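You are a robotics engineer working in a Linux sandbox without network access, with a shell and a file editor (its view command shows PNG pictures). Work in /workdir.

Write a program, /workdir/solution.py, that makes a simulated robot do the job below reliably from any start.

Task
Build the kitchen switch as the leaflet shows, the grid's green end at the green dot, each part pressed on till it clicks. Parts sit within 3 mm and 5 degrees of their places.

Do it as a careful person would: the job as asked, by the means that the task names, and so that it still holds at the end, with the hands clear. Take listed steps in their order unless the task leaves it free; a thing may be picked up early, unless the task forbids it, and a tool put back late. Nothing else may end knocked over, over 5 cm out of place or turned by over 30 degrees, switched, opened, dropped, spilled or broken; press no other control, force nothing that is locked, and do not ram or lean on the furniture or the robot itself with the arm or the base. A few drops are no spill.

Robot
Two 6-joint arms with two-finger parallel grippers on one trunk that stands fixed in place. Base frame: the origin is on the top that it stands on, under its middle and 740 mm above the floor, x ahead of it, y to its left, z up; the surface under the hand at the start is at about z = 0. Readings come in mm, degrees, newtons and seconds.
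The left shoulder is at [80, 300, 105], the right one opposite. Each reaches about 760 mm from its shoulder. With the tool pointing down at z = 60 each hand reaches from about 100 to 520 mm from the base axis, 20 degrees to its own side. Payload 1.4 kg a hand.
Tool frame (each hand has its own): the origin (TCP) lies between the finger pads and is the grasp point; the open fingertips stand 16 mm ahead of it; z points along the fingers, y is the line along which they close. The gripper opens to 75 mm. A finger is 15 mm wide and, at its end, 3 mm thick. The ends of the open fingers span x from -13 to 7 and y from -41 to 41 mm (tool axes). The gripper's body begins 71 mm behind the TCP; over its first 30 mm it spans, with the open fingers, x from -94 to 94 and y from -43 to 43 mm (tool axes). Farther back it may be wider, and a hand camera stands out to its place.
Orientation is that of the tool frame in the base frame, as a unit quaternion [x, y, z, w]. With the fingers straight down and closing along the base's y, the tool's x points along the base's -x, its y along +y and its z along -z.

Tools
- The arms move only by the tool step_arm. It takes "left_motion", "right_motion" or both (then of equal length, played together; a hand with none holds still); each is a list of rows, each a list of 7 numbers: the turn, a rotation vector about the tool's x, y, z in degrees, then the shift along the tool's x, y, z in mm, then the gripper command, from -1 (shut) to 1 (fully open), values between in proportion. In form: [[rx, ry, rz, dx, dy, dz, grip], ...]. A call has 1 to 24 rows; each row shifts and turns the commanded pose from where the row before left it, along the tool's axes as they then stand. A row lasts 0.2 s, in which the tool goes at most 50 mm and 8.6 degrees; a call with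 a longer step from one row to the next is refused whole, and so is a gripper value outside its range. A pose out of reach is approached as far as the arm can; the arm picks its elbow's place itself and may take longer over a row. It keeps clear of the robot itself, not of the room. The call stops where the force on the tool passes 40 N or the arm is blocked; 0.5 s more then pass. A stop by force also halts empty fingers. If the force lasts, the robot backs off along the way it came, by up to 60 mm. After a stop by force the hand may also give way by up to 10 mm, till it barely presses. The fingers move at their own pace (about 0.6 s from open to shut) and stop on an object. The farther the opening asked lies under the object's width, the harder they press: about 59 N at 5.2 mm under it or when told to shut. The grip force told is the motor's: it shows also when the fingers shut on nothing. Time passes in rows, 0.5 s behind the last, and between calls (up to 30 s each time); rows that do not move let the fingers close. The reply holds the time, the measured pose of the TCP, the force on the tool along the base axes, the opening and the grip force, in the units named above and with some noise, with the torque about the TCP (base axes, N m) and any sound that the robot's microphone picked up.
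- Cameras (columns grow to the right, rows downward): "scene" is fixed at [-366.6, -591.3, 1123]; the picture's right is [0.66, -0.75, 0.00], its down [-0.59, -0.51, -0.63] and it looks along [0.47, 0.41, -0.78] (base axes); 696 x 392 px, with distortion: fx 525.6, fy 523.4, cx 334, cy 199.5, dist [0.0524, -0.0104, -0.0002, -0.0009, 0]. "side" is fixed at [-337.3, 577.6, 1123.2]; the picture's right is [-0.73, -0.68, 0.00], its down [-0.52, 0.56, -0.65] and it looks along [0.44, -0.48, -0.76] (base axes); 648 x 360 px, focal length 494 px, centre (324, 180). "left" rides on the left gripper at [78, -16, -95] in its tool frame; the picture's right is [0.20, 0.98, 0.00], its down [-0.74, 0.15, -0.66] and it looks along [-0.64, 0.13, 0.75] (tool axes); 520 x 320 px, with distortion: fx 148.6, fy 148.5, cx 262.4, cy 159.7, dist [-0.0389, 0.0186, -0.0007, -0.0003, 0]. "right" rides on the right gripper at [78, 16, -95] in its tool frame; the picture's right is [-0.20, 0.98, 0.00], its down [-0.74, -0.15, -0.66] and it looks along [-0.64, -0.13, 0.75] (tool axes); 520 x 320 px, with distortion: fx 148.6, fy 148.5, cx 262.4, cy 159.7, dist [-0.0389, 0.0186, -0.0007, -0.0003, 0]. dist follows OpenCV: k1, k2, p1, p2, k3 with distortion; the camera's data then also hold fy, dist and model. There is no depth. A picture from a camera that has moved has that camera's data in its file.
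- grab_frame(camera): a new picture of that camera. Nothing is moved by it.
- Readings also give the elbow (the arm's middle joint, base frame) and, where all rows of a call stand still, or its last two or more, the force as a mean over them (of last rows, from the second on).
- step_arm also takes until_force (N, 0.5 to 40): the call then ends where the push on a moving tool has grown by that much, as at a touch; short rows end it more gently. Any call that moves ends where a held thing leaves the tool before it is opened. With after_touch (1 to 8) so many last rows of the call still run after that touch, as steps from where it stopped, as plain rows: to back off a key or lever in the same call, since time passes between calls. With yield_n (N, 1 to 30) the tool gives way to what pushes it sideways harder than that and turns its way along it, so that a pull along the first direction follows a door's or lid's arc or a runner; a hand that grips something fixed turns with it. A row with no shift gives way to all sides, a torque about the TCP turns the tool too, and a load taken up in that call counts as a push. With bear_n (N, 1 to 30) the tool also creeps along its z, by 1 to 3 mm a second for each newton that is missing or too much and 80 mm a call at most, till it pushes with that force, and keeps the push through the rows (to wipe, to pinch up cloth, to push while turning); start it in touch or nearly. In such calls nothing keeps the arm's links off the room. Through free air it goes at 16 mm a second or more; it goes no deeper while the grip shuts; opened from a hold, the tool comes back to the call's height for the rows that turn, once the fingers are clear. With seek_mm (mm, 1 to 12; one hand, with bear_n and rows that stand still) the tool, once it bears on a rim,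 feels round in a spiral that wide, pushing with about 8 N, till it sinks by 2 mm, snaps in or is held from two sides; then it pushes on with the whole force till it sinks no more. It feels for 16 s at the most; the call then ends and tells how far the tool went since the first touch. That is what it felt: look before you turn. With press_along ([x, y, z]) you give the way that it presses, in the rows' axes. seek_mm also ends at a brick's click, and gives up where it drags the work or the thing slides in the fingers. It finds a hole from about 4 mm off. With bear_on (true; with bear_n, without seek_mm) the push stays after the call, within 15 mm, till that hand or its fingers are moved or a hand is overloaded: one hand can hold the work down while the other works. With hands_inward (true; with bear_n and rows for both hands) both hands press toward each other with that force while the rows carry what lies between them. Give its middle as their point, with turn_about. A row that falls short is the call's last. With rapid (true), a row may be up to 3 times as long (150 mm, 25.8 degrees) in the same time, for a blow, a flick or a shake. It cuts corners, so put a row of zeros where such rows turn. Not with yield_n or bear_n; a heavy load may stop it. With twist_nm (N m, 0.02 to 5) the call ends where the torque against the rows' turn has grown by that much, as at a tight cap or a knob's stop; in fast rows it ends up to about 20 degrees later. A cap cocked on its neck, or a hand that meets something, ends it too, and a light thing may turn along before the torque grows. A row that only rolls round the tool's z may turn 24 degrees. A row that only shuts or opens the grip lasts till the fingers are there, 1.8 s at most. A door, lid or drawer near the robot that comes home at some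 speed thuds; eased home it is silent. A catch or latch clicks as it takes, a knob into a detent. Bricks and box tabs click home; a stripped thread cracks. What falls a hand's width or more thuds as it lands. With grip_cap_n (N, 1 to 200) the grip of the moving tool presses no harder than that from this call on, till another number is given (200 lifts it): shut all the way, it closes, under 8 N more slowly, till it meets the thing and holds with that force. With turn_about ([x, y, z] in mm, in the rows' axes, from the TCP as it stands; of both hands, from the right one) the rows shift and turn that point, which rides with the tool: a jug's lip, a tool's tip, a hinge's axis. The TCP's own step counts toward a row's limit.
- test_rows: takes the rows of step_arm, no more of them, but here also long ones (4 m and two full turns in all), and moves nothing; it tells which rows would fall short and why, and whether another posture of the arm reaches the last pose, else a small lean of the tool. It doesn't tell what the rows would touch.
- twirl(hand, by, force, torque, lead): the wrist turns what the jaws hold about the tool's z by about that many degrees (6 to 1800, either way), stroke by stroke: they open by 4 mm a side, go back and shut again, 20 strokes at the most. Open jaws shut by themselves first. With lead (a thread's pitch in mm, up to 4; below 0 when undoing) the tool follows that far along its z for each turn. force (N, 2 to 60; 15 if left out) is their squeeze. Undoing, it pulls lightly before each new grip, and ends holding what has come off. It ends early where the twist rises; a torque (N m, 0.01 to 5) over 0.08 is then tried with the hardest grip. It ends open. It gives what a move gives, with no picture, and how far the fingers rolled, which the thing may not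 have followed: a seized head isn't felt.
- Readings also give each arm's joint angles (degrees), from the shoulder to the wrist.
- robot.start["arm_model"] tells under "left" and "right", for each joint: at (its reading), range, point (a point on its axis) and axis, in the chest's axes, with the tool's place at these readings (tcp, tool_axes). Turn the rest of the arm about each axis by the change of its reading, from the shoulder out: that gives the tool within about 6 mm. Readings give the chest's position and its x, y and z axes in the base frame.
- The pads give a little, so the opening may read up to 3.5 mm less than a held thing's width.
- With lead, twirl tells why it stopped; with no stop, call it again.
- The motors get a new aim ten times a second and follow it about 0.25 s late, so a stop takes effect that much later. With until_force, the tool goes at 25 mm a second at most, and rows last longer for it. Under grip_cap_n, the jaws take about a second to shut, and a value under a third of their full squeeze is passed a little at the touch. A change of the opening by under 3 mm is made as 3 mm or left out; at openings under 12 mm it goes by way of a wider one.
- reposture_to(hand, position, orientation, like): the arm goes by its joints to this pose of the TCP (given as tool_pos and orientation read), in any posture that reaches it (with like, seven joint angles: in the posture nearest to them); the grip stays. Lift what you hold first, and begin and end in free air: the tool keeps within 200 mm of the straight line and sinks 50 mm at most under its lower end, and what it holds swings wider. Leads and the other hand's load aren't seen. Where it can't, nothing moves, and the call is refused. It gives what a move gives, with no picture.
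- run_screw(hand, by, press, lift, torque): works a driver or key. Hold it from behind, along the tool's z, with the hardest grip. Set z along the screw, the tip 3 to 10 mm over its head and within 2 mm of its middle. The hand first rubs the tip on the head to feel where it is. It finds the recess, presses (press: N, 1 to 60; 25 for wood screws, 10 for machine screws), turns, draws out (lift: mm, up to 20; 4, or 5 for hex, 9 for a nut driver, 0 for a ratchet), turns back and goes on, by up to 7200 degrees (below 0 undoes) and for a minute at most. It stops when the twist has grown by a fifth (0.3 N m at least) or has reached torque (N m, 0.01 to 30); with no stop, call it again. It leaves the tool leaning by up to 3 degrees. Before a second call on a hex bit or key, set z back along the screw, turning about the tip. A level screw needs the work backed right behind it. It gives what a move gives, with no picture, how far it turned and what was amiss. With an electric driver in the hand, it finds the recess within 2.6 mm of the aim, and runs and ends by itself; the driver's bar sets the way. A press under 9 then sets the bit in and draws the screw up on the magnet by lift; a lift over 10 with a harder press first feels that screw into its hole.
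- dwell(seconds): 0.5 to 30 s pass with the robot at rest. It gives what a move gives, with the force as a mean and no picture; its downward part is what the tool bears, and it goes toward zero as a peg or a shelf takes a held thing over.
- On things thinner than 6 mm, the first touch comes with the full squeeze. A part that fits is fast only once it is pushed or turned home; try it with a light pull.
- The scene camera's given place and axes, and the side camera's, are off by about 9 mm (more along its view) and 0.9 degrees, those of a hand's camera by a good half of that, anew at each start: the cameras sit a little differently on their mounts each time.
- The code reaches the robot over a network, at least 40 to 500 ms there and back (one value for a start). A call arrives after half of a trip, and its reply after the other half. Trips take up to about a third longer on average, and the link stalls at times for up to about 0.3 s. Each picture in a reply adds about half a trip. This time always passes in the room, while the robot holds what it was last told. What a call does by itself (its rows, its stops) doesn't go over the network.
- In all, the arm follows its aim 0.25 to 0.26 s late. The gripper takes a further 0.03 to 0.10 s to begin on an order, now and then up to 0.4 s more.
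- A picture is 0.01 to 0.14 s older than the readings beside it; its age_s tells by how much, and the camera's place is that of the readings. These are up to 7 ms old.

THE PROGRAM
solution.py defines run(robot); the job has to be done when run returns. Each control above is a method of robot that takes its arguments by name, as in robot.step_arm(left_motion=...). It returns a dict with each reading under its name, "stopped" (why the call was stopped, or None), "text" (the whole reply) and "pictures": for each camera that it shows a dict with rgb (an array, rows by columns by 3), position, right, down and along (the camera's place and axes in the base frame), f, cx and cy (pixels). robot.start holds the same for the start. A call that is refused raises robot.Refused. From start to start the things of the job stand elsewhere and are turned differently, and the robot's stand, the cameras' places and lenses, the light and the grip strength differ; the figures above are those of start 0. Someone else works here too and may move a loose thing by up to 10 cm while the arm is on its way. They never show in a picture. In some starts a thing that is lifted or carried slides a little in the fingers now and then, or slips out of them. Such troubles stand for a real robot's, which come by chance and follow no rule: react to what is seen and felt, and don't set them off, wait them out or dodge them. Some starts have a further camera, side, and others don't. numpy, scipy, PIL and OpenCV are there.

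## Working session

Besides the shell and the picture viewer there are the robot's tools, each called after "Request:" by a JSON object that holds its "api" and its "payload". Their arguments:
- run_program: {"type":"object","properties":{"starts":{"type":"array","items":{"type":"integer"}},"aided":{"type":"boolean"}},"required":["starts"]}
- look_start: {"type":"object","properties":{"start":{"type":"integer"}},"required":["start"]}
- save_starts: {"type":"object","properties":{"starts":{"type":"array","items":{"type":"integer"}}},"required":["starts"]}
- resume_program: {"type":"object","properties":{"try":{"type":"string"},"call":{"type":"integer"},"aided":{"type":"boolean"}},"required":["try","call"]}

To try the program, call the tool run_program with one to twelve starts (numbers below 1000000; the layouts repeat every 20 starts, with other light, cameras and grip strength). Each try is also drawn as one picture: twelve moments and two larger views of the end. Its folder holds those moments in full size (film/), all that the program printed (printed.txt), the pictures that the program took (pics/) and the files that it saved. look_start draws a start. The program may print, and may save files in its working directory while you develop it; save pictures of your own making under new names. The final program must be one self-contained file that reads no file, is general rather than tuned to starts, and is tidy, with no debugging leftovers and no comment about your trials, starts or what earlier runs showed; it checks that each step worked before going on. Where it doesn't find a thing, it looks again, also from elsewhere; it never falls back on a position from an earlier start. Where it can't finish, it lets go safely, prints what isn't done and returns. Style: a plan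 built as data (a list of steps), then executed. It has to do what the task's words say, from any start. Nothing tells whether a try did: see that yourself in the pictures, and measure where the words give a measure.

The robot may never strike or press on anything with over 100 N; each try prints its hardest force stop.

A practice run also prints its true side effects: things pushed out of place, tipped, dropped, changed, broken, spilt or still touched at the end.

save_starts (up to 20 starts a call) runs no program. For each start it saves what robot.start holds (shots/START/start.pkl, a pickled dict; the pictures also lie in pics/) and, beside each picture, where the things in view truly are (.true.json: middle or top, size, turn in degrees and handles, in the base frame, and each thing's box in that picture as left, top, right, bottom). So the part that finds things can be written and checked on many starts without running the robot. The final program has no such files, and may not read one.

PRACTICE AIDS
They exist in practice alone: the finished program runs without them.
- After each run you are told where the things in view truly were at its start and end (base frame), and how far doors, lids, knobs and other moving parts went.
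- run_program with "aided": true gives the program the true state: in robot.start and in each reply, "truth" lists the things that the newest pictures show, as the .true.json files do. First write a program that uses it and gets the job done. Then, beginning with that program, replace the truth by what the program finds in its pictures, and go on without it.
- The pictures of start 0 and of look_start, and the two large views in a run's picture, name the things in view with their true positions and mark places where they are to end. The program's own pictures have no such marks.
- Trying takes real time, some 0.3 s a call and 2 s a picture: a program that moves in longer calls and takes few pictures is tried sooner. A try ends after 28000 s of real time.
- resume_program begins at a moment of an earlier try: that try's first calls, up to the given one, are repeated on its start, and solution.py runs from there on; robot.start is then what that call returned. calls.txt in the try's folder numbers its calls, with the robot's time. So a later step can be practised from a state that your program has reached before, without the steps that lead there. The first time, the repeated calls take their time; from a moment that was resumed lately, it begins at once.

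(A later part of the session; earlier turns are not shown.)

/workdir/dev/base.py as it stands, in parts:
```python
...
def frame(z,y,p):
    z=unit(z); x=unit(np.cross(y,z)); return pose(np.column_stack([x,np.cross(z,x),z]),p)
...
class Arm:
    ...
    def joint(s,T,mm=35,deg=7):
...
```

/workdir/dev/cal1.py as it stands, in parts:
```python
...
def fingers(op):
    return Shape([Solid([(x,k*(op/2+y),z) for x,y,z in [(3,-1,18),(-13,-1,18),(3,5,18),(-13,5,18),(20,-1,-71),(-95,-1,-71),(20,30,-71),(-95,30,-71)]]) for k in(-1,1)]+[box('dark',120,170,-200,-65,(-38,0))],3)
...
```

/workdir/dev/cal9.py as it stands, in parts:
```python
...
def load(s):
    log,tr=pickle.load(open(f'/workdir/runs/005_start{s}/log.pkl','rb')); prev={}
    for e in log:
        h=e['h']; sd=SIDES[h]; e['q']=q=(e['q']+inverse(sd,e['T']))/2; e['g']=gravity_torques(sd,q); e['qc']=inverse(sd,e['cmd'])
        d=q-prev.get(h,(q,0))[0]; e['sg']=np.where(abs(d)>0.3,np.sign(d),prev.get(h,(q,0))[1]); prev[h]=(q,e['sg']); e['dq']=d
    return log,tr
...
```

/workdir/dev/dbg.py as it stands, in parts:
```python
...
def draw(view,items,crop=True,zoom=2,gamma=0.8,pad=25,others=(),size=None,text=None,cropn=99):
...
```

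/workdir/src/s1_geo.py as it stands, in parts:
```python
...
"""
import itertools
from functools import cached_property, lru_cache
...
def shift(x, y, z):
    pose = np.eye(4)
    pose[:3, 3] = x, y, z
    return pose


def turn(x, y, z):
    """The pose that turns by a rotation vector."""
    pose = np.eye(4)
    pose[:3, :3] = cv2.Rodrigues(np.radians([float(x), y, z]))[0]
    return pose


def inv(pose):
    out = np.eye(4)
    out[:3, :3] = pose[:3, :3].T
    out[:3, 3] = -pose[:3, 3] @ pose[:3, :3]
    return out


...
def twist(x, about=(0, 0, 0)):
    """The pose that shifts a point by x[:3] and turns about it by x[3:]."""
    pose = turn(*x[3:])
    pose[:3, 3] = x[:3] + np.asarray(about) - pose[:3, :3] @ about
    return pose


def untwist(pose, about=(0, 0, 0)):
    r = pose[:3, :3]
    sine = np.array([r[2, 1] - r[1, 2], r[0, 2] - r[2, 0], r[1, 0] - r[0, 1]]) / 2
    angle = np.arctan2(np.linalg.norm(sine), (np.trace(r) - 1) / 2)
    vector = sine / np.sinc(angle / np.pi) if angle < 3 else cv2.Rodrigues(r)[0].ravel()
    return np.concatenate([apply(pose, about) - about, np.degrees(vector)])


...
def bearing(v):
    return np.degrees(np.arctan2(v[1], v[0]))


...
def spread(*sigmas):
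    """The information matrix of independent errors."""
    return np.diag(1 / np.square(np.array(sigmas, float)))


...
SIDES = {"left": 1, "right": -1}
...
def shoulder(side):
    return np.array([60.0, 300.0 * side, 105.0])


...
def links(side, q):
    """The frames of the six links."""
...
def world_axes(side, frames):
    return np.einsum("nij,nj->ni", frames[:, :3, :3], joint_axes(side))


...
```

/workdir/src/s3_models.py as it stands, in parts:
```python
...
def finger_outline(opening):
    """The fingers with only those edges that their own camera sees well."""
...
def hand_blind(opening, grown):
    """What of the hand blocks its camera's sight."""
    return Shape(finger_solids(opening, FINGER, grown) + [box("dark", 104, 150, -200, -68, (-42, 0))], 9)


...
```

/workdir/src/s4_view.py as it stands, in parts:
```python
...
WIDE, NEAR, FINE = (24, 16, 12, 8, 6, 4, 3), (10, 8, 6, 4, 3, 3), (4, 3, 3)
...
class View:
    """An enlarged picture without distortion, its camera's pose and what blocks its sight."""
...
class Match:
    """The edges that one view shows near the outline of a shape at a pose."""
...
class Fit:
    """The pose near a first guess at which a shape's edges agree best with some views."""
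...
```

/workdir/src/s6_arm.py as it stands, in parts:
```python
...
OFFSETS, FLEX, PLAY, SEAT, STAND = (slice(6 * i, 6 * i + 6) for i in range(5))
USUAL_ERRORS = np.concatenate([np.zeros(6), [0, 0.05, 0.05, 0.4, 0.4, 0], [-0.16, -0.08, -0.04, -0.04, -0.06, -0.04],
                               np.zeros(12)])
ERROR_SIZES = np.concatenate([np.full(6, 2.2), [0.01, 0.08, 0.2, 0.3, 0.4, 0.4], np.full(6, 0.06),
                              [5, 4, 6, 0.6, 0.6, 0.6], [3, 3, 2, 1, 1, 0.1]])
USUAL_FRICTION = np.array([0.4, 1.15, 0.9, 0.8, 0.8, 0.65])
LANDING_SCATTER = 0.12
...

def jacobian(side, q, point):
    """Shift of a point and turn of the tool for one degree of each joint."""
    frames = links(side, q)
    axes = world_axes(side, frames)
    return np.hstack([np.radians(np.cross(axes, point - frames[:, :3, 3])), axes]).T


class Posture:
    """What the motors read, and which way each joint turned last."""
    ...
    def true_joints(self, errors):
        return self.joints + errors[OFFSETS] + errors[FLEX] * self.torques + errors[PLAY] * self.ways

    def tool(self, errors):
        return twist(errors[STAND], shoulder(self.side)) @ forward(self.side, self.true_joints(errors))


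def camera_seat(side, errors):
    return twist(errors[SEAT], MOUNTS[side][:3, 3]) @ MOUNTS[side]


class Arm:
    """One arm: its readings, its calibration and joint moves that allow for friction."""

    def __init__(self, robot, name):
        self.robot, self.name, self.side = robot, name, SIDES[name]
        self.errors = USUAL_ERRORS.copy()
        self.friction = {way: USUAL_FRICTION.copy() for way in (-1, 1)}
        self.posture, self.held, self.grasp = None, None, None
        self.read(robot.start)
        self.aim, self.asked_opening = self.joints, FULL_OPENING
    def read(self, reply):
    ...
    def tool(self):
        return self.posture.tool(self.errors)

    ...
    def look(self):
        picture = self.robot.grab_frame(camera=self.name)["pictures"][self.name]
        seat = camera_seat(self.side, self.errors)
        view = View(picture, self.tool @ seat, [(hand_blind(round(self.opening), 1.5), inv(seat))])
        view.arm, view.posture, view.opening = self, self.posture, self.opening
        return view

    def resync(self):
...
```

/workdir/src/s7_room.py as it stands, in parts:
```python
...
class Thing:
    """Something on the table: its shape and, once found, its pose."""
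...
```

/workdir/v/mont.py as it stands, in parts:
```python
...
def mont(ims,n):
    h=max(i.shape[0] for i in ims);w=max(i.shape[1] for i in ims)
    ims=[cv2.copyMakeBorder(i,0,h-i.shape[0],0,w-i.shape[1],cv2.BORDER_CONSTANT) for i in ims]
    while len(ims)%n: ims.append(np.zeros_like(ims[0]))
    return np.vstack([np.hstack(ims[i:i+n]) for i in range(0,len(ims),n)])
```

```bash
cd /workdir; cat src/s7_room.py; cat dev/collect2.py; cat dev/dbg.py dev/brd.py
```

```text
from s6_arm import *  # DEV


# ------------------------------------------------------------------------ room and routes

class Thing:
    """Something on the table: its shape and, once found, its pose."""

    def __init__(self, name, shape, pose=None):
        self.name, self.shape, self.pose = name, shape, pose

    @property
    def middle(self):
        return apply(self.pose, self.shape.middle)


ROBOT_FEET = Shape([drum("dark", (110, 0), (110, 900), sides=8)]
                   + [piece for y in (-300, 300) for piece in (drum("dark", (110, 0), (110, 150), at=(60, y), sides=8),
                                                               box("dark", 110, 230, 0, 25, (60, y)))], 50)
# Till the room has been seen, the hands keep above the work and out of the table's far side.
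UNSEEN = Shape([box("dark", 2000, 2000, 0, 60), Solid("dark", [(x + 0.4 * z, y, z) for x in (425, 900)
                                                              for y in (-900, 900) for z in (0, 300)])], 50)
ROOMY = 40.0
PARKED = np.array([-20.0, 0, 82, 82, 90, 0])


def gap_to(balls, shape, pose):
    """The least distance of some balls from a shape, told up to ROOMY."""
    near = np.linalg.norm(balls[:, :3] - apply(pose, shape.middle), axis=1) - balls[:, 3] < shape.radius + ROOMY
    gaps = shape.gaps(apply(inv(pose), balls[near, :3])).min(-1) - balls[near, 3]
    return gaps.min(initial=ROOMY)


def gap_between(some, others):
    distances = np.linalg.norm(some[:, None, :3] - others[:, :3], axis=2)
    return (distances - some[:, 3:] - others[:, 3]).min()


class Room:
    """What the arms have to keep clear of."""

    def __init__(self, arms):
        self.arms, self.things, self.unseen = arms, [], True

    def obstacles(self, but=()):
        held = [arm.held for arm in self.arms]
        known = [(thing.shape, thing.pose) for thing in self.things
                 if thing.pose is not None and thing not in but and thing not in held]
        return known + [(UNSEEN, np.eye(4))] * self.unseen

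    def gauge(self, arm, opening=None, obstacles=None, load=None):
        """A function that tells how clear an arm's posture is; the load is (shape, pose in the hand)."""
        opening = arm.opening if opening is None else opening
        obstacles = self.obstacles() if obstacles is None else obstacles
        other, = (each for each in self.arms if each is not arm)
        hand, *limbs = other.balls(other.joints, other.opening)
        other_balls = np.vstack([hand[::7] + (0, 0, 0, 15), hand[-8:], *limbs])
        cargo = np.zeros((0, 3)) if load is None else apply(load[1], load[0].lines[0][::3])

        def clearance(joints):
            if joint_room(joints) < 2:
                return -99.0
            hand, forearm, upper = arm.balls(joints, opening)
            coarse = np.vstack([hand[::15], hand[-28:], forearm[:3]])
            own = min(gap_between(coarse, upper), gap_between(np.vstack([coarse, forearm]), other_balls) - 10,
                      gap_to(coarse, ROBOT_FEET, np.eye(4)))
            balls = np.vstack([hand, forearm, np.pad(apply(arm.tool_at(joints), cargo), ((0, 0), (0, 1)))])
            return min(own - 5, (balls[:, 2] - balls[:, 3]).min(), *(gap_to(balls, *thing) for thing in obstacles))

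        return clearance

    def route(self, arm, goal, margin):
        """A joint path to the goal, arched as little as will keep the margin."""
        clearance = self.gauge(arm, load=arm.held and (arm.held.shape, arm.grasp))
        start = arm.joints
        t = np.linspace(0, 1, int(np.abs(goal - start).max() / 3) + 14)[:, None]
        from_end = np.minimum(t, 1 - t)
        ends = np.where(t < 0.5, clearance(start), clearance(goal))
        needed = np.minimum(margin, ends - 1 + margin * from_end / 0.2)[:, 0]
        best = (-np.inf, None)
        for lift, stretch in sorted(itertools.product((0, 4, 9, 16, 26, 38), (0, 8, 18, -10)), key=np.linalg.norm):
            wait = 0.15 if lift or stretch else 0.0
            path = start + (goal - start) * np.clip((t - wait) / (1 - 2 * wait), 0, 1)
            path = path - np.sin(np.minimum(from_end / 0.25, 1) * np.pi / 2) * (0, lift, stretch, 0, 0, 0)
            spare = np.inf
            for joints, need in zip(path, needed):
                spare = min(spare, clearance(joints) - need)
                if spare < best[0]:
                    break
            if spare >= 0:
                return path
            best = max(best, (spare, path), key=lambda pair: pair[0])
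        if best[0] < -0.6 * margin:
            raise Trouble(f"the {arm.name} arm has no clear way")
        return best[1]

    def travel(self, arm, goal, margin=12.0):
        reply = arm.follow(self.route(arm, goal, margin))
        if reply["stopped"]:
            raise Trouble(f"the {arm.name} arm was stopped on its way: {reply['stopped']}")

    def park(self, arm):
        self.travel(arm, PARKED)

    def viewpoints(self, arm, target, distances, count, lean, margin=12.0):
        """Unlike postures from which the hand's camera sees a point, in a handy order."""
        random, clearance = np.random.default_rng(len(self.things) + int(abs(arm.joints).sum())), self.gauge(arm)
        swing, found = bearing(target - shoulder(arm.side)), []
        for _ in range(150 * count):
            yaw, pitch, roll = random.uniform(-1, 1, 3) * (115, lean, lean)
            tool = turn(0, 0, swing + yaw) @ turn(0, pitch, 0) @ turn(roll, 0, 0) @ DOWNWARD
            sight = unit((random.uniform(-0.45, -0.25), random.uniform(-0.2, 0.2), 1)) * random.uniform(*distances)
            tool[:3, 3] = target - tool[:3, :3] @ (MOUNTS[arm.side][:3, 3] + sight)
            joints = arm.joints_for(tool)
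            if joint_room(joints) > 4 and clearance(joints) >= margin:
                found.append(joints)
            if len(found) == 8 * count:
                break
        weights = np.array([1.5, 1.5, 1.5, 1, 1.5, 0.6])
        chosen = found[:1]
        while found and len(chosen) < count:
            chosen.append(max(found, key=lambda q: np.linalg.norm((q - chosen) * weights, axis=1).min()))
        ordered = [arm.joints]
        while chosen:
            ordered.append(chosen.pop(int(np.linalg.norm((chosen - ordered[-1]) * weights, axis=1).argmin())))
        return ordered[1:]
import sys,pickle,time;sys.path[:0]=['/workdir/src']
from s7_room import *
def run(robot):
    tr={t['name']:t for t in robot.start['truth']}; log=[]; mv=[]
    arms=[Arm(robot,h) for h in SIDES]; room=Room(arms)
    def snap(A,tag):
        log.append(dict(h=A.name,p=robot.grab_frame(camera=A.name)['pictures'][A.name],q=A.joints,ways=A.posture.ways,open=A.opening,tag=tag))
    def go(A,q):
        q0=A.joints
        try: room.travel(A,q,15)
        except Trouble as e: print(e,q0.round(),q.round()); return False
        mv.append((A.name,q0,q,A.joints,A.friction[1].copy(),A.friction[-1].copy())); return True
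    for A in arms: A.resync(); room.park(A)
    for A,nm in zip(arms,('switch frame board','switch module board')):
        for y in (400,250,100):
            T=shift(290,y*A.side,140); T=T@turn(0,0,bearing(T[:3,3]-shoulder(A.side))*.5)@DOWNWARD
            if go(A,A.joints_for(T)): snap(A,'scan')
        for q in room.viewpoints(A,np.r_[tr['switch mounting block']['centre'][:2],45],(160,260),10,38,15):
            if go(A,q): snap(A,'block')
        for q in room.viewpoints(A,np.r_[tr[nm]['centre'][:2],15],(200,260),7,22,15):
            if go(A,q): snap(A,'board')
        A.set_opening(34); snap(A,'open'); A.set_opening(75)
        room.park(A)
    pickle.dump((log,tr,mv,robot.start['pictures']),open('log.pkl','wb')); print(len(log),time.process_time())
import sys,pickle,time;sys.path[:0]=['/workdir/src','/workdir/v','/workdir/dev']
from s4_view import *
from mont import mont
from scipy.spatial import cKDTree
from scipy.spatial.transform import Rotation as Rot
np.set_printoptions(precision=2,suppress=True,linewidth=170)
COL=[(0,255,0),(255,0,255),(0,255,255),(255,255,0),(0,128,255)]
def draw(view,items,crop=True,zoom=2,gamma=0.8,pad=25,others=(),size=None,text=None,cropn=99):
    im=(255*(view.image/255)**gamma).astype(np.uint8)[...,::-1]; U=[]
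    for sh,T in items:
        L=inv(view.pose)@T; C=apply(L,sh.outline(inv(L)[:3,3])[0]); U.append(view.pixels(C[view.shows(C,others)]))
    A=np.vstack(U[:cropn]) if U else []; S=np.array(im.shape[1::-1])
    lo,hi=(np.maximum(A.min(0)-pad,0).astype(int),np.minimum(A.max(0)+pad,S).astype(int)) if crop and len(A) else (np.zeros(2,int),S)
    if size: zoom=size/(hi-lo).max()
    im=cv2.resize(im[lo[1]:hi[1],lo[0]:hi[0]],None,fx=zoom,fy=zoom,interpolation=cv2.INTER_CUBIC)
    for u,col in zip(U,itertools.cycle(COL)):
        for p in (u-lo+.5)*zoom-.5: cv2.circle(im,(int(p[0]*8),int(p[1]*8)),6,col,-1,cv2.LINE_AA,3)
    if text: cv2.putText(im,text,(3,12),0,.45,(0,0,255),1)
    return im
def allpts(sh,ks=None):
    out=[];kk=[];i=0
    for p in sh.solids:
        for a,b,_,_ in p.edges():
            k=max(1,int(round(np.linalg.norm(b-a)/sh.step))) if ks is None else ks[i]; i+=1
            kk.append(k); out+= [a+(b-a)*t for t in (np.arange(k)+.5)/k]
    return np.array(out),kk
def dshape(make,par,free):
    """per-edge-point derivative wrt dims (matched by nearest point so that hull ordering does not matter)"""
    sh=make(**par); A,ks=allpts(sh); tree=cKDTree(A); D=[]
    for k in free:
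        s2=make(**{**par,k:par[k]+1e-5}); d=[]
        for p,p2 in zip(sh.solids,s2.solids):
            mv=p2.corners[cKDTree(p2.corners).query(p.corners)[1]]-p.corners; t=cKDTree(p.corners)
            for a,b,_,_ in p.edges():
                n=max(1,int(round(np.linalg.norm(b-a)/sh.step))); da,db=mv[t.query(a)[1]],mv[t.query(b)[1]]
                d+=[da+(db-da)*u for u in (np.arange(n)+.5)/n]
        D.append(np.array(d)/1e-5)
    D=np.stack(D,-1)
    return sh,lambda m:np.einsum('ni,nik->nk',m.slopes[:,:3],D[tree.query(m.place)[1]])
def ortho(view,T,o,u,v,w,h,res=5):
    a,b=np.meshgrid(np.arange(-w/2,w/2,1/res),np.arange(h/2,-h/2,-1/res))
    P=np.asarray(o)+a[...,None]*np.asarray(u)+b[...,None]*np.asarray(v)
    return view.colours(view.pixels(apply(inv(view.pose)@T,P)))
def camT(p):
    R=np.column_stack([p['right'],p['down'],p['along']]); U,_,V=np.linalg.svd(R); T=shift(*p['position']); T[:3,:3]=U@V; return T
from cal10 import *
def mboard(t=9,hx=55,hy=48,w=31,l=40,u=10,v=19,top=25,X=200,Y=220):
    return Shape([box('wood',X,Y,0,t)]+[p.placed(shift(hx,hy,0)) for p in ring('wood',(w,l),(u,v),t,top)],3)
def fboard(t=9,rx=55,ry=42,w=8,l=60,top=17,X=200,Y=220):
    return Shape([box('wood',X,Y,0,t)]+[box('wood',w,l,t,top,(k*rx,ry)) for k in(-1,1)],3)
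def fitdims(make,par,obs,free=None,iters=5,reaches=(4,3),sig=2,trust=spread(3,3,3,2,2,2)):
    """obs: [views,pose,others]"""
    par=dict(par); free=free or list(par)
    for it in range(iters):
        B,K_=dshape(make,par,free); S=np.eye(len(free))/sig**2; b=np.zeros(len(free)); sc=[]
        for o in obs:
            f=Fit(B,o[1],o[0],trust,reaches,o[2] if len(o)>2 else ()); o[1]=f.pose; sc.append(f.score)
            n=len(free); A=np.zeros((6+n,6+n)); g=np.zeros(6+n)
            for m in f.matches:
                if not len(m.place): continue
                J=np.hstack([m.slopes,K_(m)]); w=m.trust; Hh=J.T@(J*w[:,None]); gg=J.T@(w*m.misses); Hi=np.linalg.inv(Hh[:6,:6]+VIEW_SLACK)
                A+=Hh-Hh[:,:6]@Hi@Hh[:6]; g+=gg-Hh[:,:6]@Hi@gg[:6]
            Hi=np.linalg.inv(A[:6,:6]+np.eye(6)*1e-2); S+=A[6:,6:]-A[6:,:6]@Hi@A[:6,6:]; b+=g[6:]-A[6:,:6]@Hi@g[:6]
        for k,dx in zip(free,np.linalg.solve(S,b)): par[k]+=dx
    print('%.3f'%np.mean(sc),' '.join(f'{k}={par[k]:.2f}({s:.2f})' for k,s in zip(free,np.sqrt(np.diag(np.linalg.inv(S))))))
    return par
if __name__=='__main__':
  X=pickle.load(open('dev/cal10.pkl','rb')); out={}; ims=[]; rng=np.random.default_rng(0)
  for h,nm,make,par in (('right','switch module board',mboard,dict(t=9,hx=55,hy=48,w=31,l=40,u=10,v=19,top=25)),('left','switch frame board',fboard,dict(t=9,rx=55,ry=42,w=8,l=60,top=17))):
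    obs=[];keys=[]; B=make(**par)
    for s in (0,8,12,17):
      log,tr=load(s); b=tr[nm]; TB=shift(*b['centre'][:2],0)@turn(0,0,b['yaw']); x=X[s,h,3]
      for i,e in enumerate(log):
        if e['h']!=h or e['tag'] in('cal','open'): continue
        v=View(e['p'],tool(x,e,3)@mount(x,h),[(blind(75),fp[s,h])])
        f=max((Fit(B,TB@twist(rng.normal(size=6)*[5,5,4,.7,.7,1]*(k>0)),[v],spread(8,8,8,1.5,1.5,2),WIDE,centre=TB) for k in range(8)),key=lambda f:f.score)
        if f.score>.35 and f.matches[0].share>.5: obs.append([[v],f.pose]); keys.append((s,i))
    par=fitdims(make,par,obs,reaches=(6,4,3),iters=8); B=make(**par); sc=[]
    for k,o in zip(keys,obs):
        f=Fit(B,o[1],o[0],spread(3,3,3,1,1,1),FINE); out[k]=(inv(o[0][0].pose)@f.pose,f.matches[0].information,f.score,B.middle); sc.append(f.score)
    print(len(sc),np.sort(sc)); ims+=[draw(o[0][0],[(B,o[1])],size=600,pad=8) for o in obs[3::len(obs)//3][:3]]
  pickle.dump(out,open('dev/brd.pkl','wb')); cv2.imwrite('v/a.png',mont(ims,3))
```

```bash
cd /workdir; cat dev/cal10.py dev/cal9.py dev/fake.py; cat v/mont.py; ls shots/0 shots/0/pics; cat shots/0/pics/000_scene.true.json | head -c 3000; nproc; free -m
```

```text
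from cal9 import *
from scipy.optimize import least_squares
res=pickle.load(open('dev/cal9.pkl','rb')); fp,_=pickle.load(open('dev/fing2.pkl','rb')); obs=pickle.load(open('dev/fobs.pkl','rb'))
mid=np.array([0,0,22.5]); DB=np.array([.3,1,1,.8,.75,.6])
def sq(H,S): 
    S=np.diag(np.array(S)**2); return np.linalg.cholesky(np.linalg.inv(np.linalg.inv(H+1e-4*np.eye(6))+S)).T
def tool(x,e,mode):
    d={0:0*e['sg'],1:e['sg'],2:np.clip((e['qc']-e['q'])/DB,-1.5,1.5),3:e['sg']}[mode]
    return forward(SIDES[e['h']],e['q']+x[:6]+x[6:12]*e['g']+x[12:18]*d+(mode==3)*x[24:30]*np.tanh(e['g']/.05)*[0,0,0,0,1,1])
def mount(x,h): return twist(x[18:24],MOUNT[h][:3,3])@MOUNT[h]
if __name__=='__main__':
 out={}
 for s in (0,8,12,17):
  log,tr=load(s); b=tr['switch mounting block']; TB=shift(*b['centre'][:2],0)@turn(0,0,b['yaw'])
  for h in SIDES:
    E=[e for e in log if e['h']==h and e['tag']=='cal']; W=[sq(res[s,h,i][1],[.25,.25,.25,.08,.08,.08]) for i in range(20)]
    for mode in (0,1,2,3):
      def r(x,show=False):
        B=TB@shift(*x[30:32],0)@turn(0,0,x[32]); M=mount(x,h)
        o=[untwist(inv(res[s,h,i][0])@inv(tool(x,e,mode)@M)@B,mid) for i,e in enumerate(E)]
        return np.array(o) if show else np.r_[np.concatenate([w@a for w,a in zip(W,o)]),x[:6]/3,x[6:12]/.6,x[12:18]/.3,x[18:21]/6,x[21:24]/.7,x[24:30]/.3,x[30:]/.3]
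      sol=least_squares(r,np.zeros(33),loss='soft_l1',f_scale=2); x=sol.x; o=r(x,True); print(s,h,mode,'cost %.1f'%sol.cost,np.sqrt((o**2).mean(0)),'' if mode<1 else f'k {x[6:12]} d {x[12:18]}', x[28:30] if mode==3 else '')
      out[s,h,mode]=x
    print('    off',x[:6],'mount',x[18:24],'finger-vs-cal',untwist(mount(x,h)@fp[s,h]))
 pickle.dump(out,open('dev/cal10.pkl','wb'))
from dbg import *
import base
def block(ox=117.5,oy=45.55,ix=111.6,iy=39.6,dx=-92,dd=15.6,top=32,X=230,Y=140,floor=8,rim=45):
    return Shape(ring('beige',(X,Y),(ox,oy),top,45)+ring('wood',(X,Y),(ox,oy),0,top)+ring('grey',(ox,oy),(ix,iy),0,rim)+[box('grey',ix,iy,0,floor),drum('green',(dd,45),(dd,45.1),at=(dx,0))],3)
FP=dict(z0=15.5,z1=6.8,z2=-11.2,z3=-53.3,m0=-1,m1=-11.4,m2=-29.6,m3=-68,c0=5.8,c3=5.5,t0=3.1,t1=4.1,t2=7.5,t3=25.4,u0=-.88,us=4.75)
def finger(z0,z1,z2,z3,m0,m1,m2,m3,c0,c3,t0,t1,t2,t3,u0,us,op):
    L=[(z,m,c0+(c3-c0)*(16-z)/70,t) for z,m,t in[(z0,m0,t0),(z1,m1,t1),(z2,m2,t2),(z3,m3,t3)]]
    return Shape([Solid('dark',[(x,k*(op/2+y),z) for z,m,c,t in p for x in(m,c) for y in(u0+us*(16-z)/70,t)]) for k in (-1,1) for p in zip(L,L[1:])],2)
def cut(sh):
    P,D=sh.lines[:2]; k=((P[:,0]>-5)|(P[:,2]>-36))&((abs(D[:,2])>.3)|(P[:,2]>12)); sh.lines=[a[k] for a in sh.lines]; return sh
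@lru_cache(99)
def blind(op):
    return Shape([Solid('dark',[(x,k*(op/2+y),z) for z,m,t in p for x in(m,8) for y in(-2,t)]) for k in(-1,1) for p in(((18,-9,5),(-11,-33,10)),((-11,-33,10),(-53,-72,29),(-80,-95,29)))]+[box('dark',100,150,-200,-69,(-42,0))],9)
MOUNT={'left':shift(78,-16,-94.5)@turn(-34.35,-28,74.7),'right':shift(78,16,-94.5)@turn(-29.5,-36.3,96.85)}
def load(s):
    log,tr=pickle.load(open(f'/workdir/runs/005_start{s}/log.pkl','rb')); prev={}
    for e in log:
        h=e['h']; sd=SIDES[h]; e['q']=q=(e['q']+inverse(sd,e['T']))/2; e['g']=gravity_torques(sd,q); e['qc']=inverse(sd,e['cmd'])
        d=q-prev.get(h,(q,0))[0]; e['sg']=np.where(abs(d)>0.3,np.sign(d),prev.get(h,(q,0))[1]); prev[h]=(q,e['sg']); e['dq']=d
    return log,tr
if __name__=='__main__':
  import cal6
  old=pickle.load(open('dev/cal6.pkl','rb')); fp=pickle.load(open('dev/fing2.pkl','rb'))[0]; out={}; obs=[]
  B=block()
  for s in (0,8,12,17):
    log,tr=load(s)
    for h in SIDES:
      x,TB,_=old[s,h]; E=[e for e in log if e['h']==h and e['tag']=='cal']
      for i,e in enumerate(E):
        v=View(e['p'],cal6.cam(x,e),[(blind(75),fp[s,h])])
        f=max((Fit(B,TB@shift(a,b,0),[v],spread(3,3,3,1,1,1),(6,4,3,3),centre=TB) for a,b in[(0,0),(2.5,0),(-2.5,0),(0,2.5),(0,-2.5)]),key=lambda f:f.score)
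        obs.append([v,f.pose,(s,h,i)])
  par=dict(ox=117.5,oy=45.55,ix=111.6,iy=39.6,dx=-92,dd=15.6,top=32,Y=140,floor=8,rim=45.01); free=list(par)
  for it in range(5):
    B,K_=dshape(block,par,free); S=np.eye(len(free))/2**2; b=np.zeros(len(free)); sc=[]
    for o in obs:
      f=Fit(B,o[1],[o[0]],spread(3,3,3,1,1,1),(4,3)); o[1]=f.pose; m=f.matches[0]; sc.append(f.score); K=K_(m); w=m.trust; J=m.slopes
      Hi=np.linalg.inv(m.information+np.eye(6)*1e-3); JK=J.T@(K*w[:,None]); S+=K.T@(K*w[:,None])-JK.T@Hi@JK; b+=K.T@(w*m.misses)-JK.T@Hi@(J.T@(w*m.misses))
      out[o[2]]=(inv(o[0].pose)@f.pose,m.information,f.score)
    for k,dx in zip(free,np.linalg.solve(S,b)): par[k]+=dx
    print(np.mean(sc),' '.join(f'{k}={par[k]:.2f}' for k in free))
  print(np.sort(sc)[:20]); pickle.dump(out,open('dev/cal9.pkl','wb'))
  cv2.imwrite('v/a.png',mont([draw(o[0],[(B,o[1])],size=620,pad=8) for o in obs[3::27]],3))
from dbg import *
class Fake:
    class Refused(Exception): pass
    def __init__(s,start=0):
        import json
        s.start=pickle.load(open(f'/workdir/shots/{start}/start.pkl','rb')); s.start['truth']=json.load(open(f'/workdir/shots/{start}/pics/000_scene.true.json'))['things']
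        s.T={h:forward(sd,np.delete(s.start[h+'_joint angles'],2)) for h,sd in SIDES.items()}; s.op=dict(left=75,right=75); s.t=0; s.n=0
    def reply(s):
        r=dict(text='',stopped=None,t=s.t); s.n+=1
        for h,sd in SIDES.items():
            T=s.T[h]; r.update({h+'_joint angles':list(np.insert(inverse(sd,T),2,0)),h+'_tool_pos':list(T[:3,3]),h+'_orientation':list(Rot.from_matrix(T[:3,:3]).as_quat()),h+'_opening':s.op[h],h+'_force':[0,0,0]})
        return r
    def reposture_to(s,**k): return s.reply()
    def grab_frame(s,camera): return dict(pictures=s.start['pictures'])
    def step_arm(s,**k):
        for h in SIDES:
            for r in k.get(h+'_motion',[]):
                if np.linalg.norm(r[:3])>8.6 or np.linalg.norm(r[3:6])>50: print('TOO LONG',np.array(r))
                s.T[h]=s.T[h]@twist(np.r_[r[3:6],r[:3]]); s.op[h]=(r[6]+1)*37.5; s.t+=.2
        s.t+=.7; return s.reply()
import cv2,numpy as np,json,os,sys
def mont(ims,n):
    h=max(i.shape[0] for i in ims);w=max(i.shape[1] for i in ims)
    ims=[cv2.copyMakeBorder(i,0,h-i.shape[0],0,w-i.shape[1],cv2.BORDER_CONSTANT) for i in ims]
    while len(ims)%n: ims.append(np.zeros_like(ims[0]))
    return np.vstack([np.hstack(ims[i:i+n]) for i in range(0,len(ims),n)])
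shots/0:
pics
start.pkl

shots/0/pics:
000_left.json
000_left.png
000_left.true.json
000_right.json
000_right.png
000_right.true.json
000_scene.json
000_scene.png
000_scene.true.json
000_side.json
000_side.png
000_side.true.json
{"time_s": 0.0, "things": [{"name": "switch mounting block", "centre": [295.0, -37.0, 23.0], "size": [230.0, 140.0, 45.0], "yaw": -43.0, "tilt": 0, "foot_top_z": [0.0, 45.0], "box": [298, 188, 386, 247]}, {"name": "switch grid", "centre": [424.0, 296.0, 17.0], "size": [127.0, 48.0, 13.0], "yaw": -108.0, "tilt": 15, "foot_top_z": [0.0, 33.0], "box": [271, 125, 305, 151]}, {"name": "dimmer module", "centre": [266.0, -375.0, 21.0], "size": [23.0, 38.0, 48.0], "yaw": 112.0, "tilt": 87, "foot_top_z": [8.0, 34.0], "box": [435, 289, 457, 308]}, {"name": "black switch module", "centre": [319.0, -360.0, 20.0], "size": [23.0, 38.0, 40.0], "yaw": -7.0, "tilt": 87, "foot_top_z": [8.0, 33.0], "box": [444, 270, 463, 291]}, {"name": "red switch module", "centre": [227.0, -316.0, 20.0], "size": [23.0, 38.0, 40.0], "yaw": -164.0, "tilt": 86, "foot_top_z": [7.0, 33.0], "box": [408, 285, 425, 305]}, {"name": "fuse module", "centre": [436.0, -293.0, 20.0], "size": [23.0, 38.0, 37.0], "yaw": -44.0, "tilt": 87, "foot_top_z": [8.0, 33.0], "box": [447, 227, 464, 244]}, {"name": "switch cover plate", "centre": [263.0, 181.0, 16.0], "size": [146.0, 58.0, 14.0], "yaw": -4.0, "tilt": 0, "foot_top_z": [9.0, 23.0], "box": [251, 167, 303, 208]}, {"name": "fuse carrier", "centre": [418.0, -340.0, 16.0], "size": [15.0, 24.0, 23.0], "yaw": -111.0, "tilt": 77, "foot_top_z": [6.0, 26.0], "box": [461, 244, 473, 256]}, {"name": "dimmer knob", "centre": [397.0, -390.0, 12.0], "size": [21.0, 21.0, 16.0], "yaw": -150.0, "tilt": 32, "foot_top_z": [-2.0, 27.0], "box": [475, 263, 486, 273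]}, {"name": "switch module board", "centre": [330.0, -280.0, 13.0], "size": [200.0, 220.0, 25.0], "yaw": -90.0, "tilt": 0, "foot_top_z": [0.0, 25.0], "box": [368, 227, 485, 317]}, {"name": "switch frame board", "centre": [340.0, 233.0, 9.0], "size": [200.0, 220.0, 17.0], "yaw": -87.0, "tilt": 0, "foot_top_z": [0.0, 17.0], "box": [233, 130, 333, 205]}, {"name": "switch leaflet", "centre": [583.0, -17.0, 133.0], "size": [420.0, 193.0, 265.0], "yaw": -91.0, "tilt": 0, "foot_top_z": [0.0, 265.0], "box": [327, 48, 494, 215]}]}2
               total        used        free      shared  buff/cache   available
Mem:            3984         363        3068          13         779        3621
Swap:              0           0           0
```

View /workdir/start0/pics/000_scene.png

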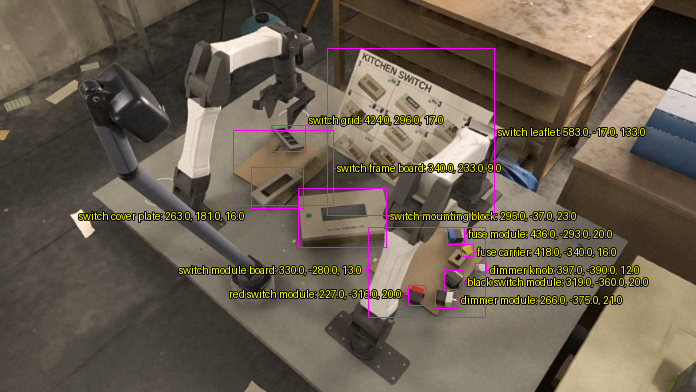

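```bash
cd /workdir; python3 - <<'E'
import re
s=open('src/s6_arm.py').read()
s=s.replace('''USUAL_FRICTION = np.array([0.4, 1.15, 0.9, 0.8, 0.8, 0.65])''','''USUAL_FRICTION = np.array([0.55, 0.97, 1.0, 0.87, 1.0, 0.9])''')
s=s.replace('''def jacobian(side, q, point):
    """Shift of a point and turn of the tool for one degree of each joint."""
    frames = links(side, q)
    axes = world_axes(side, frames)
    return np.hstack([np.radians(np.cross(axes, point - frames[:, :3, 3])), axes]).T
''','''def turn_slopes(axes, pivots, point):
    """Shift of a point and turn for one degree about each axis."""
    return np.hstack([np.radians(np.cross(axes, point - pivots)), axes]).T


def twist_slopes(frame, pivot, point):
    """The same for a twist along a frame's axes."""
    axes = frame[:3, :3].T
    return np.hstack([np.pad(axes.T, ((0, 3), (0, 0))), turn_slopes(axes, pivot, point)])


def jacobian(side, q, point):
    frames = links(side, q)
    return turn_slopes(world_axes(side, frames), frames[:, :3, 3], point)
''')
s=s.replace('''        seat = camera_seat(self.side, self.errors)
        view = View(picture, self.tool @ seat, [(hand_blind(round(self.opening), 1.5), inv(seat))])
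        view.arm, view.posture, view.opening = self, self.posture, self.opening
        return view
''','''        return HandView(picture, self)
''')
s=s.replace('''class Arm:
''','''class HandView(View):
    """A hand camera's picture, placed by its arm's calibration."""

    def __init__(self, picture, arm):
        super().__init__(picture, None)
        self.arm, self.posture, self.opening = arm, arm.posture, arm.opening
        self.load = [(arm.held.shape, arm.grasp)] if arm.held else []
        self.place()

    def place(self):
        self.seat = camera_seat(self.arm.side, self.arm.errors)
        self.tool = self.posture.tool(self.arm.errors)
        self.pose = self.tool @ self.seat
        self.blinds = [(shape, inv(self.seat) @ pose)
                       for shape, pose in [(hand_blind(round(self.opening), 1.5), np.eye(4))] + self.load]

    def slopes(self, point):
        """How each of the arm's errors twists the camera about a point."""
        side = self.arm.side
        joints = jacobian(side, self.posture.true_joints(self.arm.errors), point)
        return np.hstack([joints, joints * self.posture.torques, joints * self.posture.ways,
                          twist_slopes(self.tool, self.pose[:3, 3], point), twist_slopes(np.eye(4), shoulder(side), point)])


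class Arm:
''')
open('src/s6_arm.py','w').write(s)
E
cat > src/s8_calib.py <<'E'
from s7_room import *  # DEV


# ---------------------------------------------------------------------------- calibration

JOINT_NOISE = 0.06
SIGHTING_NOISE = np.linalg.inv(spread(0.3, 0.3, 0.3, 0.12, 0.12, 0.12))
FINGER_NOISE = np.linalg.inv(spread(0.3, 0.3, 0.5, 0.3, 0.3, 0.3))
MARK_SIZES = np.array([25.0, 25, 5])
ON_TABLE = [0, 1, 5]


def in_axes(pose, slopes):
    """Slopes of a twist in the room, told along the axes of a pose."""
    return np.kron(np.eye(2), pose[:3, :3].T) @ slopes


def best_fit(shape, guess, view, doubt, others=()):
    """The best of as many fits as the doubt about the guess calls for."""
    slopes = Match(view, shape, guess, 3, others).slopes
    if len(slopes) < 20:
        return None
    blur = np.sqrt(((slopes @ doubt) * slopes).sum(1).mean())
    random, trust = np.random.default_rng(0), np.linalg.inv(doubt) / 4
    offsets = random.multivariate_normal(np.zeros(6), doubt, min(int(blur), 20))
    reaches = WIDE if blur > 8 else NEAR if blur > 2 else NEAR[2:]
    fits = [Fit(shape, guess @ twist(x, shape.middle), [view], trust, reaches, others, guess) for x in [np.zeros(6), *offsets]]
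    return max(fits, key=lambda fit: fit.score)


class Calibration:
    """Both arms' errors and the places of the landmarks, from all that the hand cameras saw."""

    def __init__(self, arms):
        self.arms, self.marks, self.views, self.sightings = arms, [], [], {}
        self.usual, self.sizes = np.tile(USUAL_ERRORS, 2), np.tile(ERROR_SIZES, 2)
        self.values, self.doubt = self.usual.copy(), np.diag(self.sizes ** 2)

    def add_mark(self, thing):
        place = [*thing.pose[:2, 3], bearing(thing.pose[:, 0])]
        self.marks.append(thing)
        self.usual, self.values, self.sizes = np.r_[self.usual, place], np.r_[self.values, place], np.r_[self.sizes, MARK_SIZES]
        self.solve()

    def columns(self, item):
        if item in self.arms:
            return self.arms.index(item) * len(USUAL_ERRORS) + np.arange(len(USUAL_ERRORS))
        return 2 * len(USUAL_ERRORS) + 3 * self.marks.index(item) + np.arange(3)

    def expect(self, view, mark):
        """A landmark's pose before the camera, its slopes and its noise; the mark None stands for the fingers."""
        slopes, columns = np.zeros((6, len(self.values))), self.columns(view.arm)
        if mark is None:
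            middle = finger_outline(view.opening).middle
            slopes[:, columns[SEAT]] = -twist_slopes(np.eye(4), view.seat[:3, 3], middle)
            return inv(view.seat), slopes, FINGER_NOISE
        slopes[:, columns] = -in_axes(mark.pose, view.slopes(mark.middle))
        slopes[:, self.columns(mark)] = in_axes(mark.pose, np.eye(6)[:, ON_TABLE])
        joints = slopes[:, columns[OFFSETS]] * JOINT_NOISE
        return inv(view.pose) @ mark.pose, slopes, joints @ joints.T + SIGHTING_NOISE

    def sight(self, view, mark, others=()):
        """Looks for a landmark in a view; tells whether it was seen well."""
        shape = finger_outline(view.opening) if mark is None else mark.shape
        expected, slopes, noise = self.expect(view, mark)
        fit = best_fit(shape, view.pose @ expected, view, slopes @ self.doubt @ slopes.T + 4 * noise, others)
        self.sightings.pop((view, mark), None)
        if fit is None or fit.score < 0.3 or fit.matches[0].share < 0.3:
            return False
        own = np.linalg.inv(fit.matches[0].information + 1e-4 * np.eye(6))
        self.sightings[view, mark] = (inv(view.pose) @ fit.pose, shape.middle, own)
        self.scores = getattr(self, "scores", {}); self.scores[view, mark] = fit.score  # DEV
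        return True

    def sight_fingers(self, views):
        """Finds the fingers in what stays the same in some views."""
        still = copy.copy(views[0])
        still.image, still.blinds = np.median([view.image for view in views], axis=0).astype(np.uint8), []
        self.still = getattr(self, "still", []) + [still]  # DEV
        return self.sight(still, None)

    def solve(self, rounds=2):
        for _ in range(rounds):
            information = np.diag(self.sizes ** -2)
            gradient, self.misfits = information @ (self.usual - self.values), {}
            for (view, mark), (seen, middle, own) in self.sightings.items():
                view.seat = camera_seat(view.arm.side, view.arm.errors)
                expected, slopes, noise = self.expect(view, mark)
                miss, trust = untwist(inv(expected) @ seen, middle), np.linalg.inv(own + noise)
                self.misfits[view, mark] = miss @ trust @ miss
                fresh = miss @ np.linalg.solve(own + noise + slopes @ self.doubt @ slopes.T, miss)
                trust = trust / (1 + fresh / 12)
                information = information + slopes.T @ trust @ slopes
                gradient = gradient + slopes.T @ trust @ miss
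            self.doubt = np.linalg.inv(information)
            self.values = self.values + self.doubt @ gradient
            for arm in self.arms:
                arm.errors = self.values[self.columns(arm)]
            for mark in self.marks:
                x, y, yaw = self.values[self.columns(mark)]
                mark.pose = shift(x, y, 0) @ turn(0, 0, yaw)
            for view in self.views:
                view.place()
E
sed -i 's/^import itertools$/import copy\nimport itertools/' src/s1_geo.py
cat > dev/off.py <<'E'
from dbg import *
from s8_calib import *
S12=(0,1,2,3,4,5,6,9,11,14,16,19)
class Stub:
    def __init__(s,h): s.name=h; s.side=SIDES[h]; s.errors=USUAL_ERRORS.copy(); s.held=None
def loadviews(s,run='008'):
    log,tr,mv,pics=pickle.load(open(f'/workdir/runs/{run}_start{s}/log.pkl','rb'))
    arms=[Stub(h) for h in SIDES]; V=[]
    for e in log:
        A=arms[e['h']=='right']; A.posture=Posture(A.side,e['q'],e['ways']); A.opening=e['open']
        v=HandView(e['p'],A); v.tag=e['tag']; V.append(v)
    return arms,V,tr,pics
def flat(t): return shift(*t['centre'][:2],0)@turn(0,0,t['yaw'])
E
cat > dev/c1.py <<'E'
from off import *
out={}
for s in map(int,sys.argv[1:]):
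    t0=time.process_time(); arms,V,tr,pics=loadviews(s); C=Calibration(arms); C.views=V; rng=np.random.default_rng(s)
    nm=['switch mounting block','switch frame board','switch module board']
    M=[Thing(n,sh,flat(tr[n])@twist(rng.normal(size=6)*[10,10,0,0,0,1.5])) for n,sh in zip(nm,(BLOCK,FRAME_BOARD,MODULE_BOARD))]
    C.add_mark(M[0]); C.still=[]
    for A in arms:
        for v in [v for v in V if v.arm is A and v.tag=='scan'][::-1][:1]+[v for v in V if v.arm is A and v.tag=='block']:
            if C.sight(v,M[0]): C.solve(1)
        C.solve()
        C.sight_fingers([v for v in V if v.arm is A and v.tag=='block']); C.solve()
        C.sight_fingers([v for v in V if v.arm is A and v.tag=='open']); C.solve()
    t1=time.process_time()
    C.add_mark(M[1]); C.add_mark(M[2])
    for A,B in zip(arms,M[1:]):
        for v in [v for v in V if v.arm is A and v.tag in('board',)]+[v for v in V if v.arm is A and v.tag in('scan',)]:
            if C.sight(v,B,[(BLOCK,M[0].pose)]): C.solve(1)
    t2=time.process_time()
    for v in V:
        for m in M: C.sight(v,m,[(BLOCK,M[0].pose)]*(m is not M[0]))
    C.solve(4); t3=time.process_time()
    print(s,'t %.1f %.1f %.1f'%(t1-t0,t2-t1,t3-t2),'mark err',*[untwist(inv(flat(tr[m.name]))@m.pose)[[0,1,5]] for m in M])
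    for m in M+[None]:
        k=[k for k in C.sightings if k[1] is m]; mf=np.array([C.misfits[x] for x in k]); sc=np.array([C.scores[x] for x in k])
        print('   ',len(k),'misfit',np.percentile(mf,[50,80,100]).round(1),'score',np.percentile(sc,[0,50]),end='')
    print()
    out=dict(values=C.values,sight=[(V.index(v) if m else (v.arm.name,v.opening),M.index(m) if m else None,*x,C.scores[v,m]) for (v,m),x in C.sightings.items()])
    pickle.dump(out,open(f'/workdir/dev/c1_{s}.pkl','wb'))
E
export OMP_NUM_THREADS=1 OPENBLAS_NUM_THREADS=1; (python3 dev/c1.py 0 1 2 3 4 5 > /tmp/a.txt 2>&1 &  python3 dev/c1.py 6 9 11 14 16 19 > /tmp/b.txt 2>&1; wait); cat /tmp/a.txt /tmp/b.txt
```

```text
Traceback (most recent call last):
  File "/workdir/dev/c1.py", line 15, in <module>
    C.add_mark(M[1]); C.add_mark(M[2])
    ~~~~~~~~~~^^^^^^
  File "/workdir/src/s8_calib.py", line 43, in add_mark
    self.solve()
    ~~~~~~~~~~^^
  File "/workdir/src/s8_calib.py", line 91, in solve
    fresh = miss @ np.linalg.solve(own + noise + slopes @ self.doubt @ slopes.T, miss)
                                                 ~~~~~~~^~~~~~~~~~~~
ValueError: matmul: Input operand 1 has a mismatch in its core dimension 0, with gufunc signature (n?,k),(k,m?)->(n?,m?) (size 63 is different from 66)
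Traceback (most recent call last):
  File "/workdir/dev/c1.py", line 15, in <module>
    C.add_mark(M[1]); C.add_mark(M[2])
    ~~~~~~~~~~^^^^^^
  File "/workdir/src/s8_calib.py", line 43, in add_mark
    self.solve()
    ~~~~~~~~~~^^
  File "/workdir/src/s8_calib.py", line 91, in solve
    fresh = miss @ np.linalg.solve(own + noise + slopes @ self.doubt @ slopes.T, miss)
                                                 ~~~~~~~^~~~~~~~~~~~
ValueError: matmul: Input operand 1 has a mismatch in its core dimension 0, with gufunc signature (n?,k),(k,m?)->(n?,m?) (size 63 is different from 66)
```

```bash
cd /workdir; python3 - <<'E'
s=open('src/s8_calib.py').read()
s=s.replace('''np.r_[self.sizes, MARK_SIZES]
        self.solve()''','''np.r_[self.sizes, MARK_SIZES]
        self.doubt = block_diag(self.doubt, np.diag(MARK_SIZES ** 2))''')
open('src/s8_calib.py','w').write(s)
s=open('src/s1_geo.py').read()
s=s.replace("from scipy.spatial import","from scipy.linalg import block_diag\nfrom scipy.spatial import")
open('src/s1_geo.py','w').write(s)
E
cat > dev/par <<'E'
#!/bin/bash
# par script [starts...] : runs on two cores
export OMP_NUM_THREADS=1 OPENBLAS_NUM_THREADS=1; cd /workdir; s=$1; shift; a=("$@"); [ ${#a[@]} = 0 ] && a=(0 1 2 3 4 5 6 9 11 14 16 19); n=$(( (${#a[@]}+1)/2 ))
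python3 $s ${a[@]:0:n} > /tmp/a.txt 2>&1 & python3 $s ${a[@]:n} > /tmp/b.txt 2>&1; wait; cat /tmp/a.txt /tmp/b.txt
E
chmod +x dev/par; dev/par dev/c1.py
```

```text
0 t 6.4 2.2 5.6 mark err [0.17 5.14 1.47] [-5.17 -0.89  1.71] [-3.79  9.16  1.17]
    31 misfit [ 4.5 13.4 85.9] score [0.53 0.66]    25 misfit [  9.1  31.2 125.2] score [0.34 0.48]    24 misfit [ 6.2  9.4 27.8] score [0.32 0.55]    4 misfit [ 3.8  8.3 12.6] score [0.66 0.69]
1 t 5.6 3.1 5.7 mark err [-4.66 -8.91  1.31] [-7.21  3.57  0.93] [-14.01  14.1    1.36]
    32 misfit [ 5.5 11.6 67.6] score [0.31 0.59]    21 misfit [  7.   52.  153.2] score [0.3  0.44]    17 misfit [ 34.2  54.8 110.2] score [0.3 0.4]    4 misfit [ 9.1 10.  10.9] score [0.46 0.63]
2 t 6.3 2.1 5.1 mark err [-9.65  8.71  1.3 ] [-13.4  -10.3    1.94] [-9.26  0.12  1.9 ]
    33 misfit [ 6.   9.2 34. ] score [0.48 0.65]    28 misfit [ 13.4  32.3 285.5] score [0.37 0.45]    24 misfit [ 2.6  4.9 11.1] score [0.39 0.54]    4 misfit [3.  4.7 5.5] score [0.57 0.65]
3 t 6.5 2.1 6.2 mark err [49.53 -1.67 -1.94] [ 1.73  8.35 -2.06] [ 0.87  0.44 -1.01]
    15 misfit [ 68.2 130.9 526.8] score [0.31 0.41]    20 misfit [ 26.3  91.  130. ] score [0.32 0.42]    20 misfit [ 13.2  93.2 369.1] score [0.3  0.38]    2 misfit [570.8 670.9 737.6] score [0.37 0.38]
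4 t 6.2 2.1 5.6 mark err [-7.99  2.33  0.79] [ -4.19 -10.95   1.05] [ -2.8  -16.17   0.24]
    29 misfit [ 5.   7.8 16.4] score [0.5  0.63]    27 misfit [ 4.3  6.5 86. ] score [0.31 0.41]    23 misfit [ 16.5  50.4 112.6] score [0.3  0.42]    4 misfit [3.4 4.2 5.3] score [0.62 0.67]
5 t 5.8 2.2 5.6 mark err [ 6.92 -3.3   0.19] [-4.92 -8.49  0.62] [-2.   -4.38  0.52]
    31 misfit [ 3.8  9.2 30.3] score [0.51 0.61]    26 misfit [  3.1  18.5 133.7] score [0.32 0.45]    26 misfit [3.4 5.1 8.6] score [0.45 0.54]    4 misfit [2.2 3.  3.1] score [0.57 0.62]
6 t 7.0 2.1 5.2 mark err [-8.34 -3.83 -0.2 ] [-1.22 -8.98  0.64] [-0.52 -7.35  0.18]
    31 misfit [ 5.9 11.2 64.6] score [0.33 0.52]    27 misfit [ 12.6  55.7 132.5] score [0.32 0.41]    28 misfit [ 6.2  8.4 18.4] score [0.33 0.45]    4 misfit [7.1 8.5 8.6] score [0.55 0.59]
9 t 5.5 3.6 5.6 mark err [-0.85 -6.09 -0.34] [ 5.64  0.31 -0.86] [ 5.62 -8.35 -0.82]
    31 misfit [  6.1  10.  272.3] score [0.45 0.61]    31 misfit [  5.8  38.  200.4] score [0.34 0.41]    24 misfit [ 4.2  7.1 18. ] score [0.35 0.51]    4 misfit [4.7 6.5 8.4] score [0.61 0.68]
11 t 6.3 2.1 5.0 mark err [-6.38 -3.38 -0.53] [ 3.76 -1.39 -0.29] [ 3.78 -9.48 -0.54]
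    31 misfit [ 5.2 15.3 55.3] score [0.49 0.61]    28 misfit [ 11.1  28.  318.8] score [0.35 0.43]    25 misfit [ 5.5  8.4 18. ] score [0.44 0.56]    4 misfit [5.5 6.  6.5] score [0.58 0.64]
14 t 5.7 5.1 5.6 mark err [-11.76  -5.73  -0.76] [ 3.85 -7.9  -1.36] [ 4.28 10.42 -1.15]
    30 misfit [ 5.7 12.2 43.8] score [0.41 0.54]    24 misfit [  9.6  23.9 179.5] score [0.3  0.48]    13 misfit [ 7.7 17.  28.5] score [0.32 0.35]    4 misfit [10.4 23.7 33. ] score [0.56 0.57]
16 t 6.5 3.2 5.4 mark err [ 7.92 -0.16 -0.12] [-1.29 -6.48  0.25] [ 0.04 -8.25  0.14]
    33 misfit [ 4.6 10.5 41.7] score [0.36 0.56]    20 misfit [  6.5  17.4 118.1] score [0.3  0.38]    24 misfit [ 5.2 11.3 28.5] score [0.32 0.53]    4 misfit [4.7 5.8 6.7] score [0.39 0.64]
19 t 6.2 2.1 5.4 mark err [ 0.23  5.03 -0.25] [0.64 7.6  0.11] [ 0.73  4.32 -0.31]
    31 misfit [ 4.4  8.7 37.4] score [0.51 0.63]    25 misfit [ 7.9 15.7 68. ] score [0.31 0.38]    23 misfit [ 4.4 11.  27. ] score [0.35 0.47]    4 misfit [5.6 6.9 7.2] score [0.59 0.67]
```

```bash
cd /workdir; cat > dev/c2.py <<'E'
from off import *
def loadcal(s):
    arms,V,tr,pics=loadviews(s); o=pickle.load(open(f'/workdir/dev/c1_{s}.pkl','rb')); x=o['values']
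    for i,A in enumerate(arms): A.errors=x[30*i:30*i+30]
    for v in V: v.place()
    return arms,V,tr,[shift(*p[:2],0)@turn(0,0,p[2]) for p in x[60:].reshape(-1,3)],o
if __name__=='__main__':
  ims=[]
  for s,i,m in ((0,15,1),(2,16,1),(9,17,1),(1,36,2),(4,37,2),(14,35,2)):
    arms,V,tr,P,o=loadcal(s); sh=(BLOCK,FRAME_BOARD,MODULE_BOARD)[m]
    ims.append(draw(V[i],[(sh,P[m])],size=640,pad=8,text=f'{s} {V[i].tag}',gamma=.7))
  cv2.imwrite('v/a.png',mont(ims,3))
E
python3 dev/c2.py
```

```text
(no output)
```

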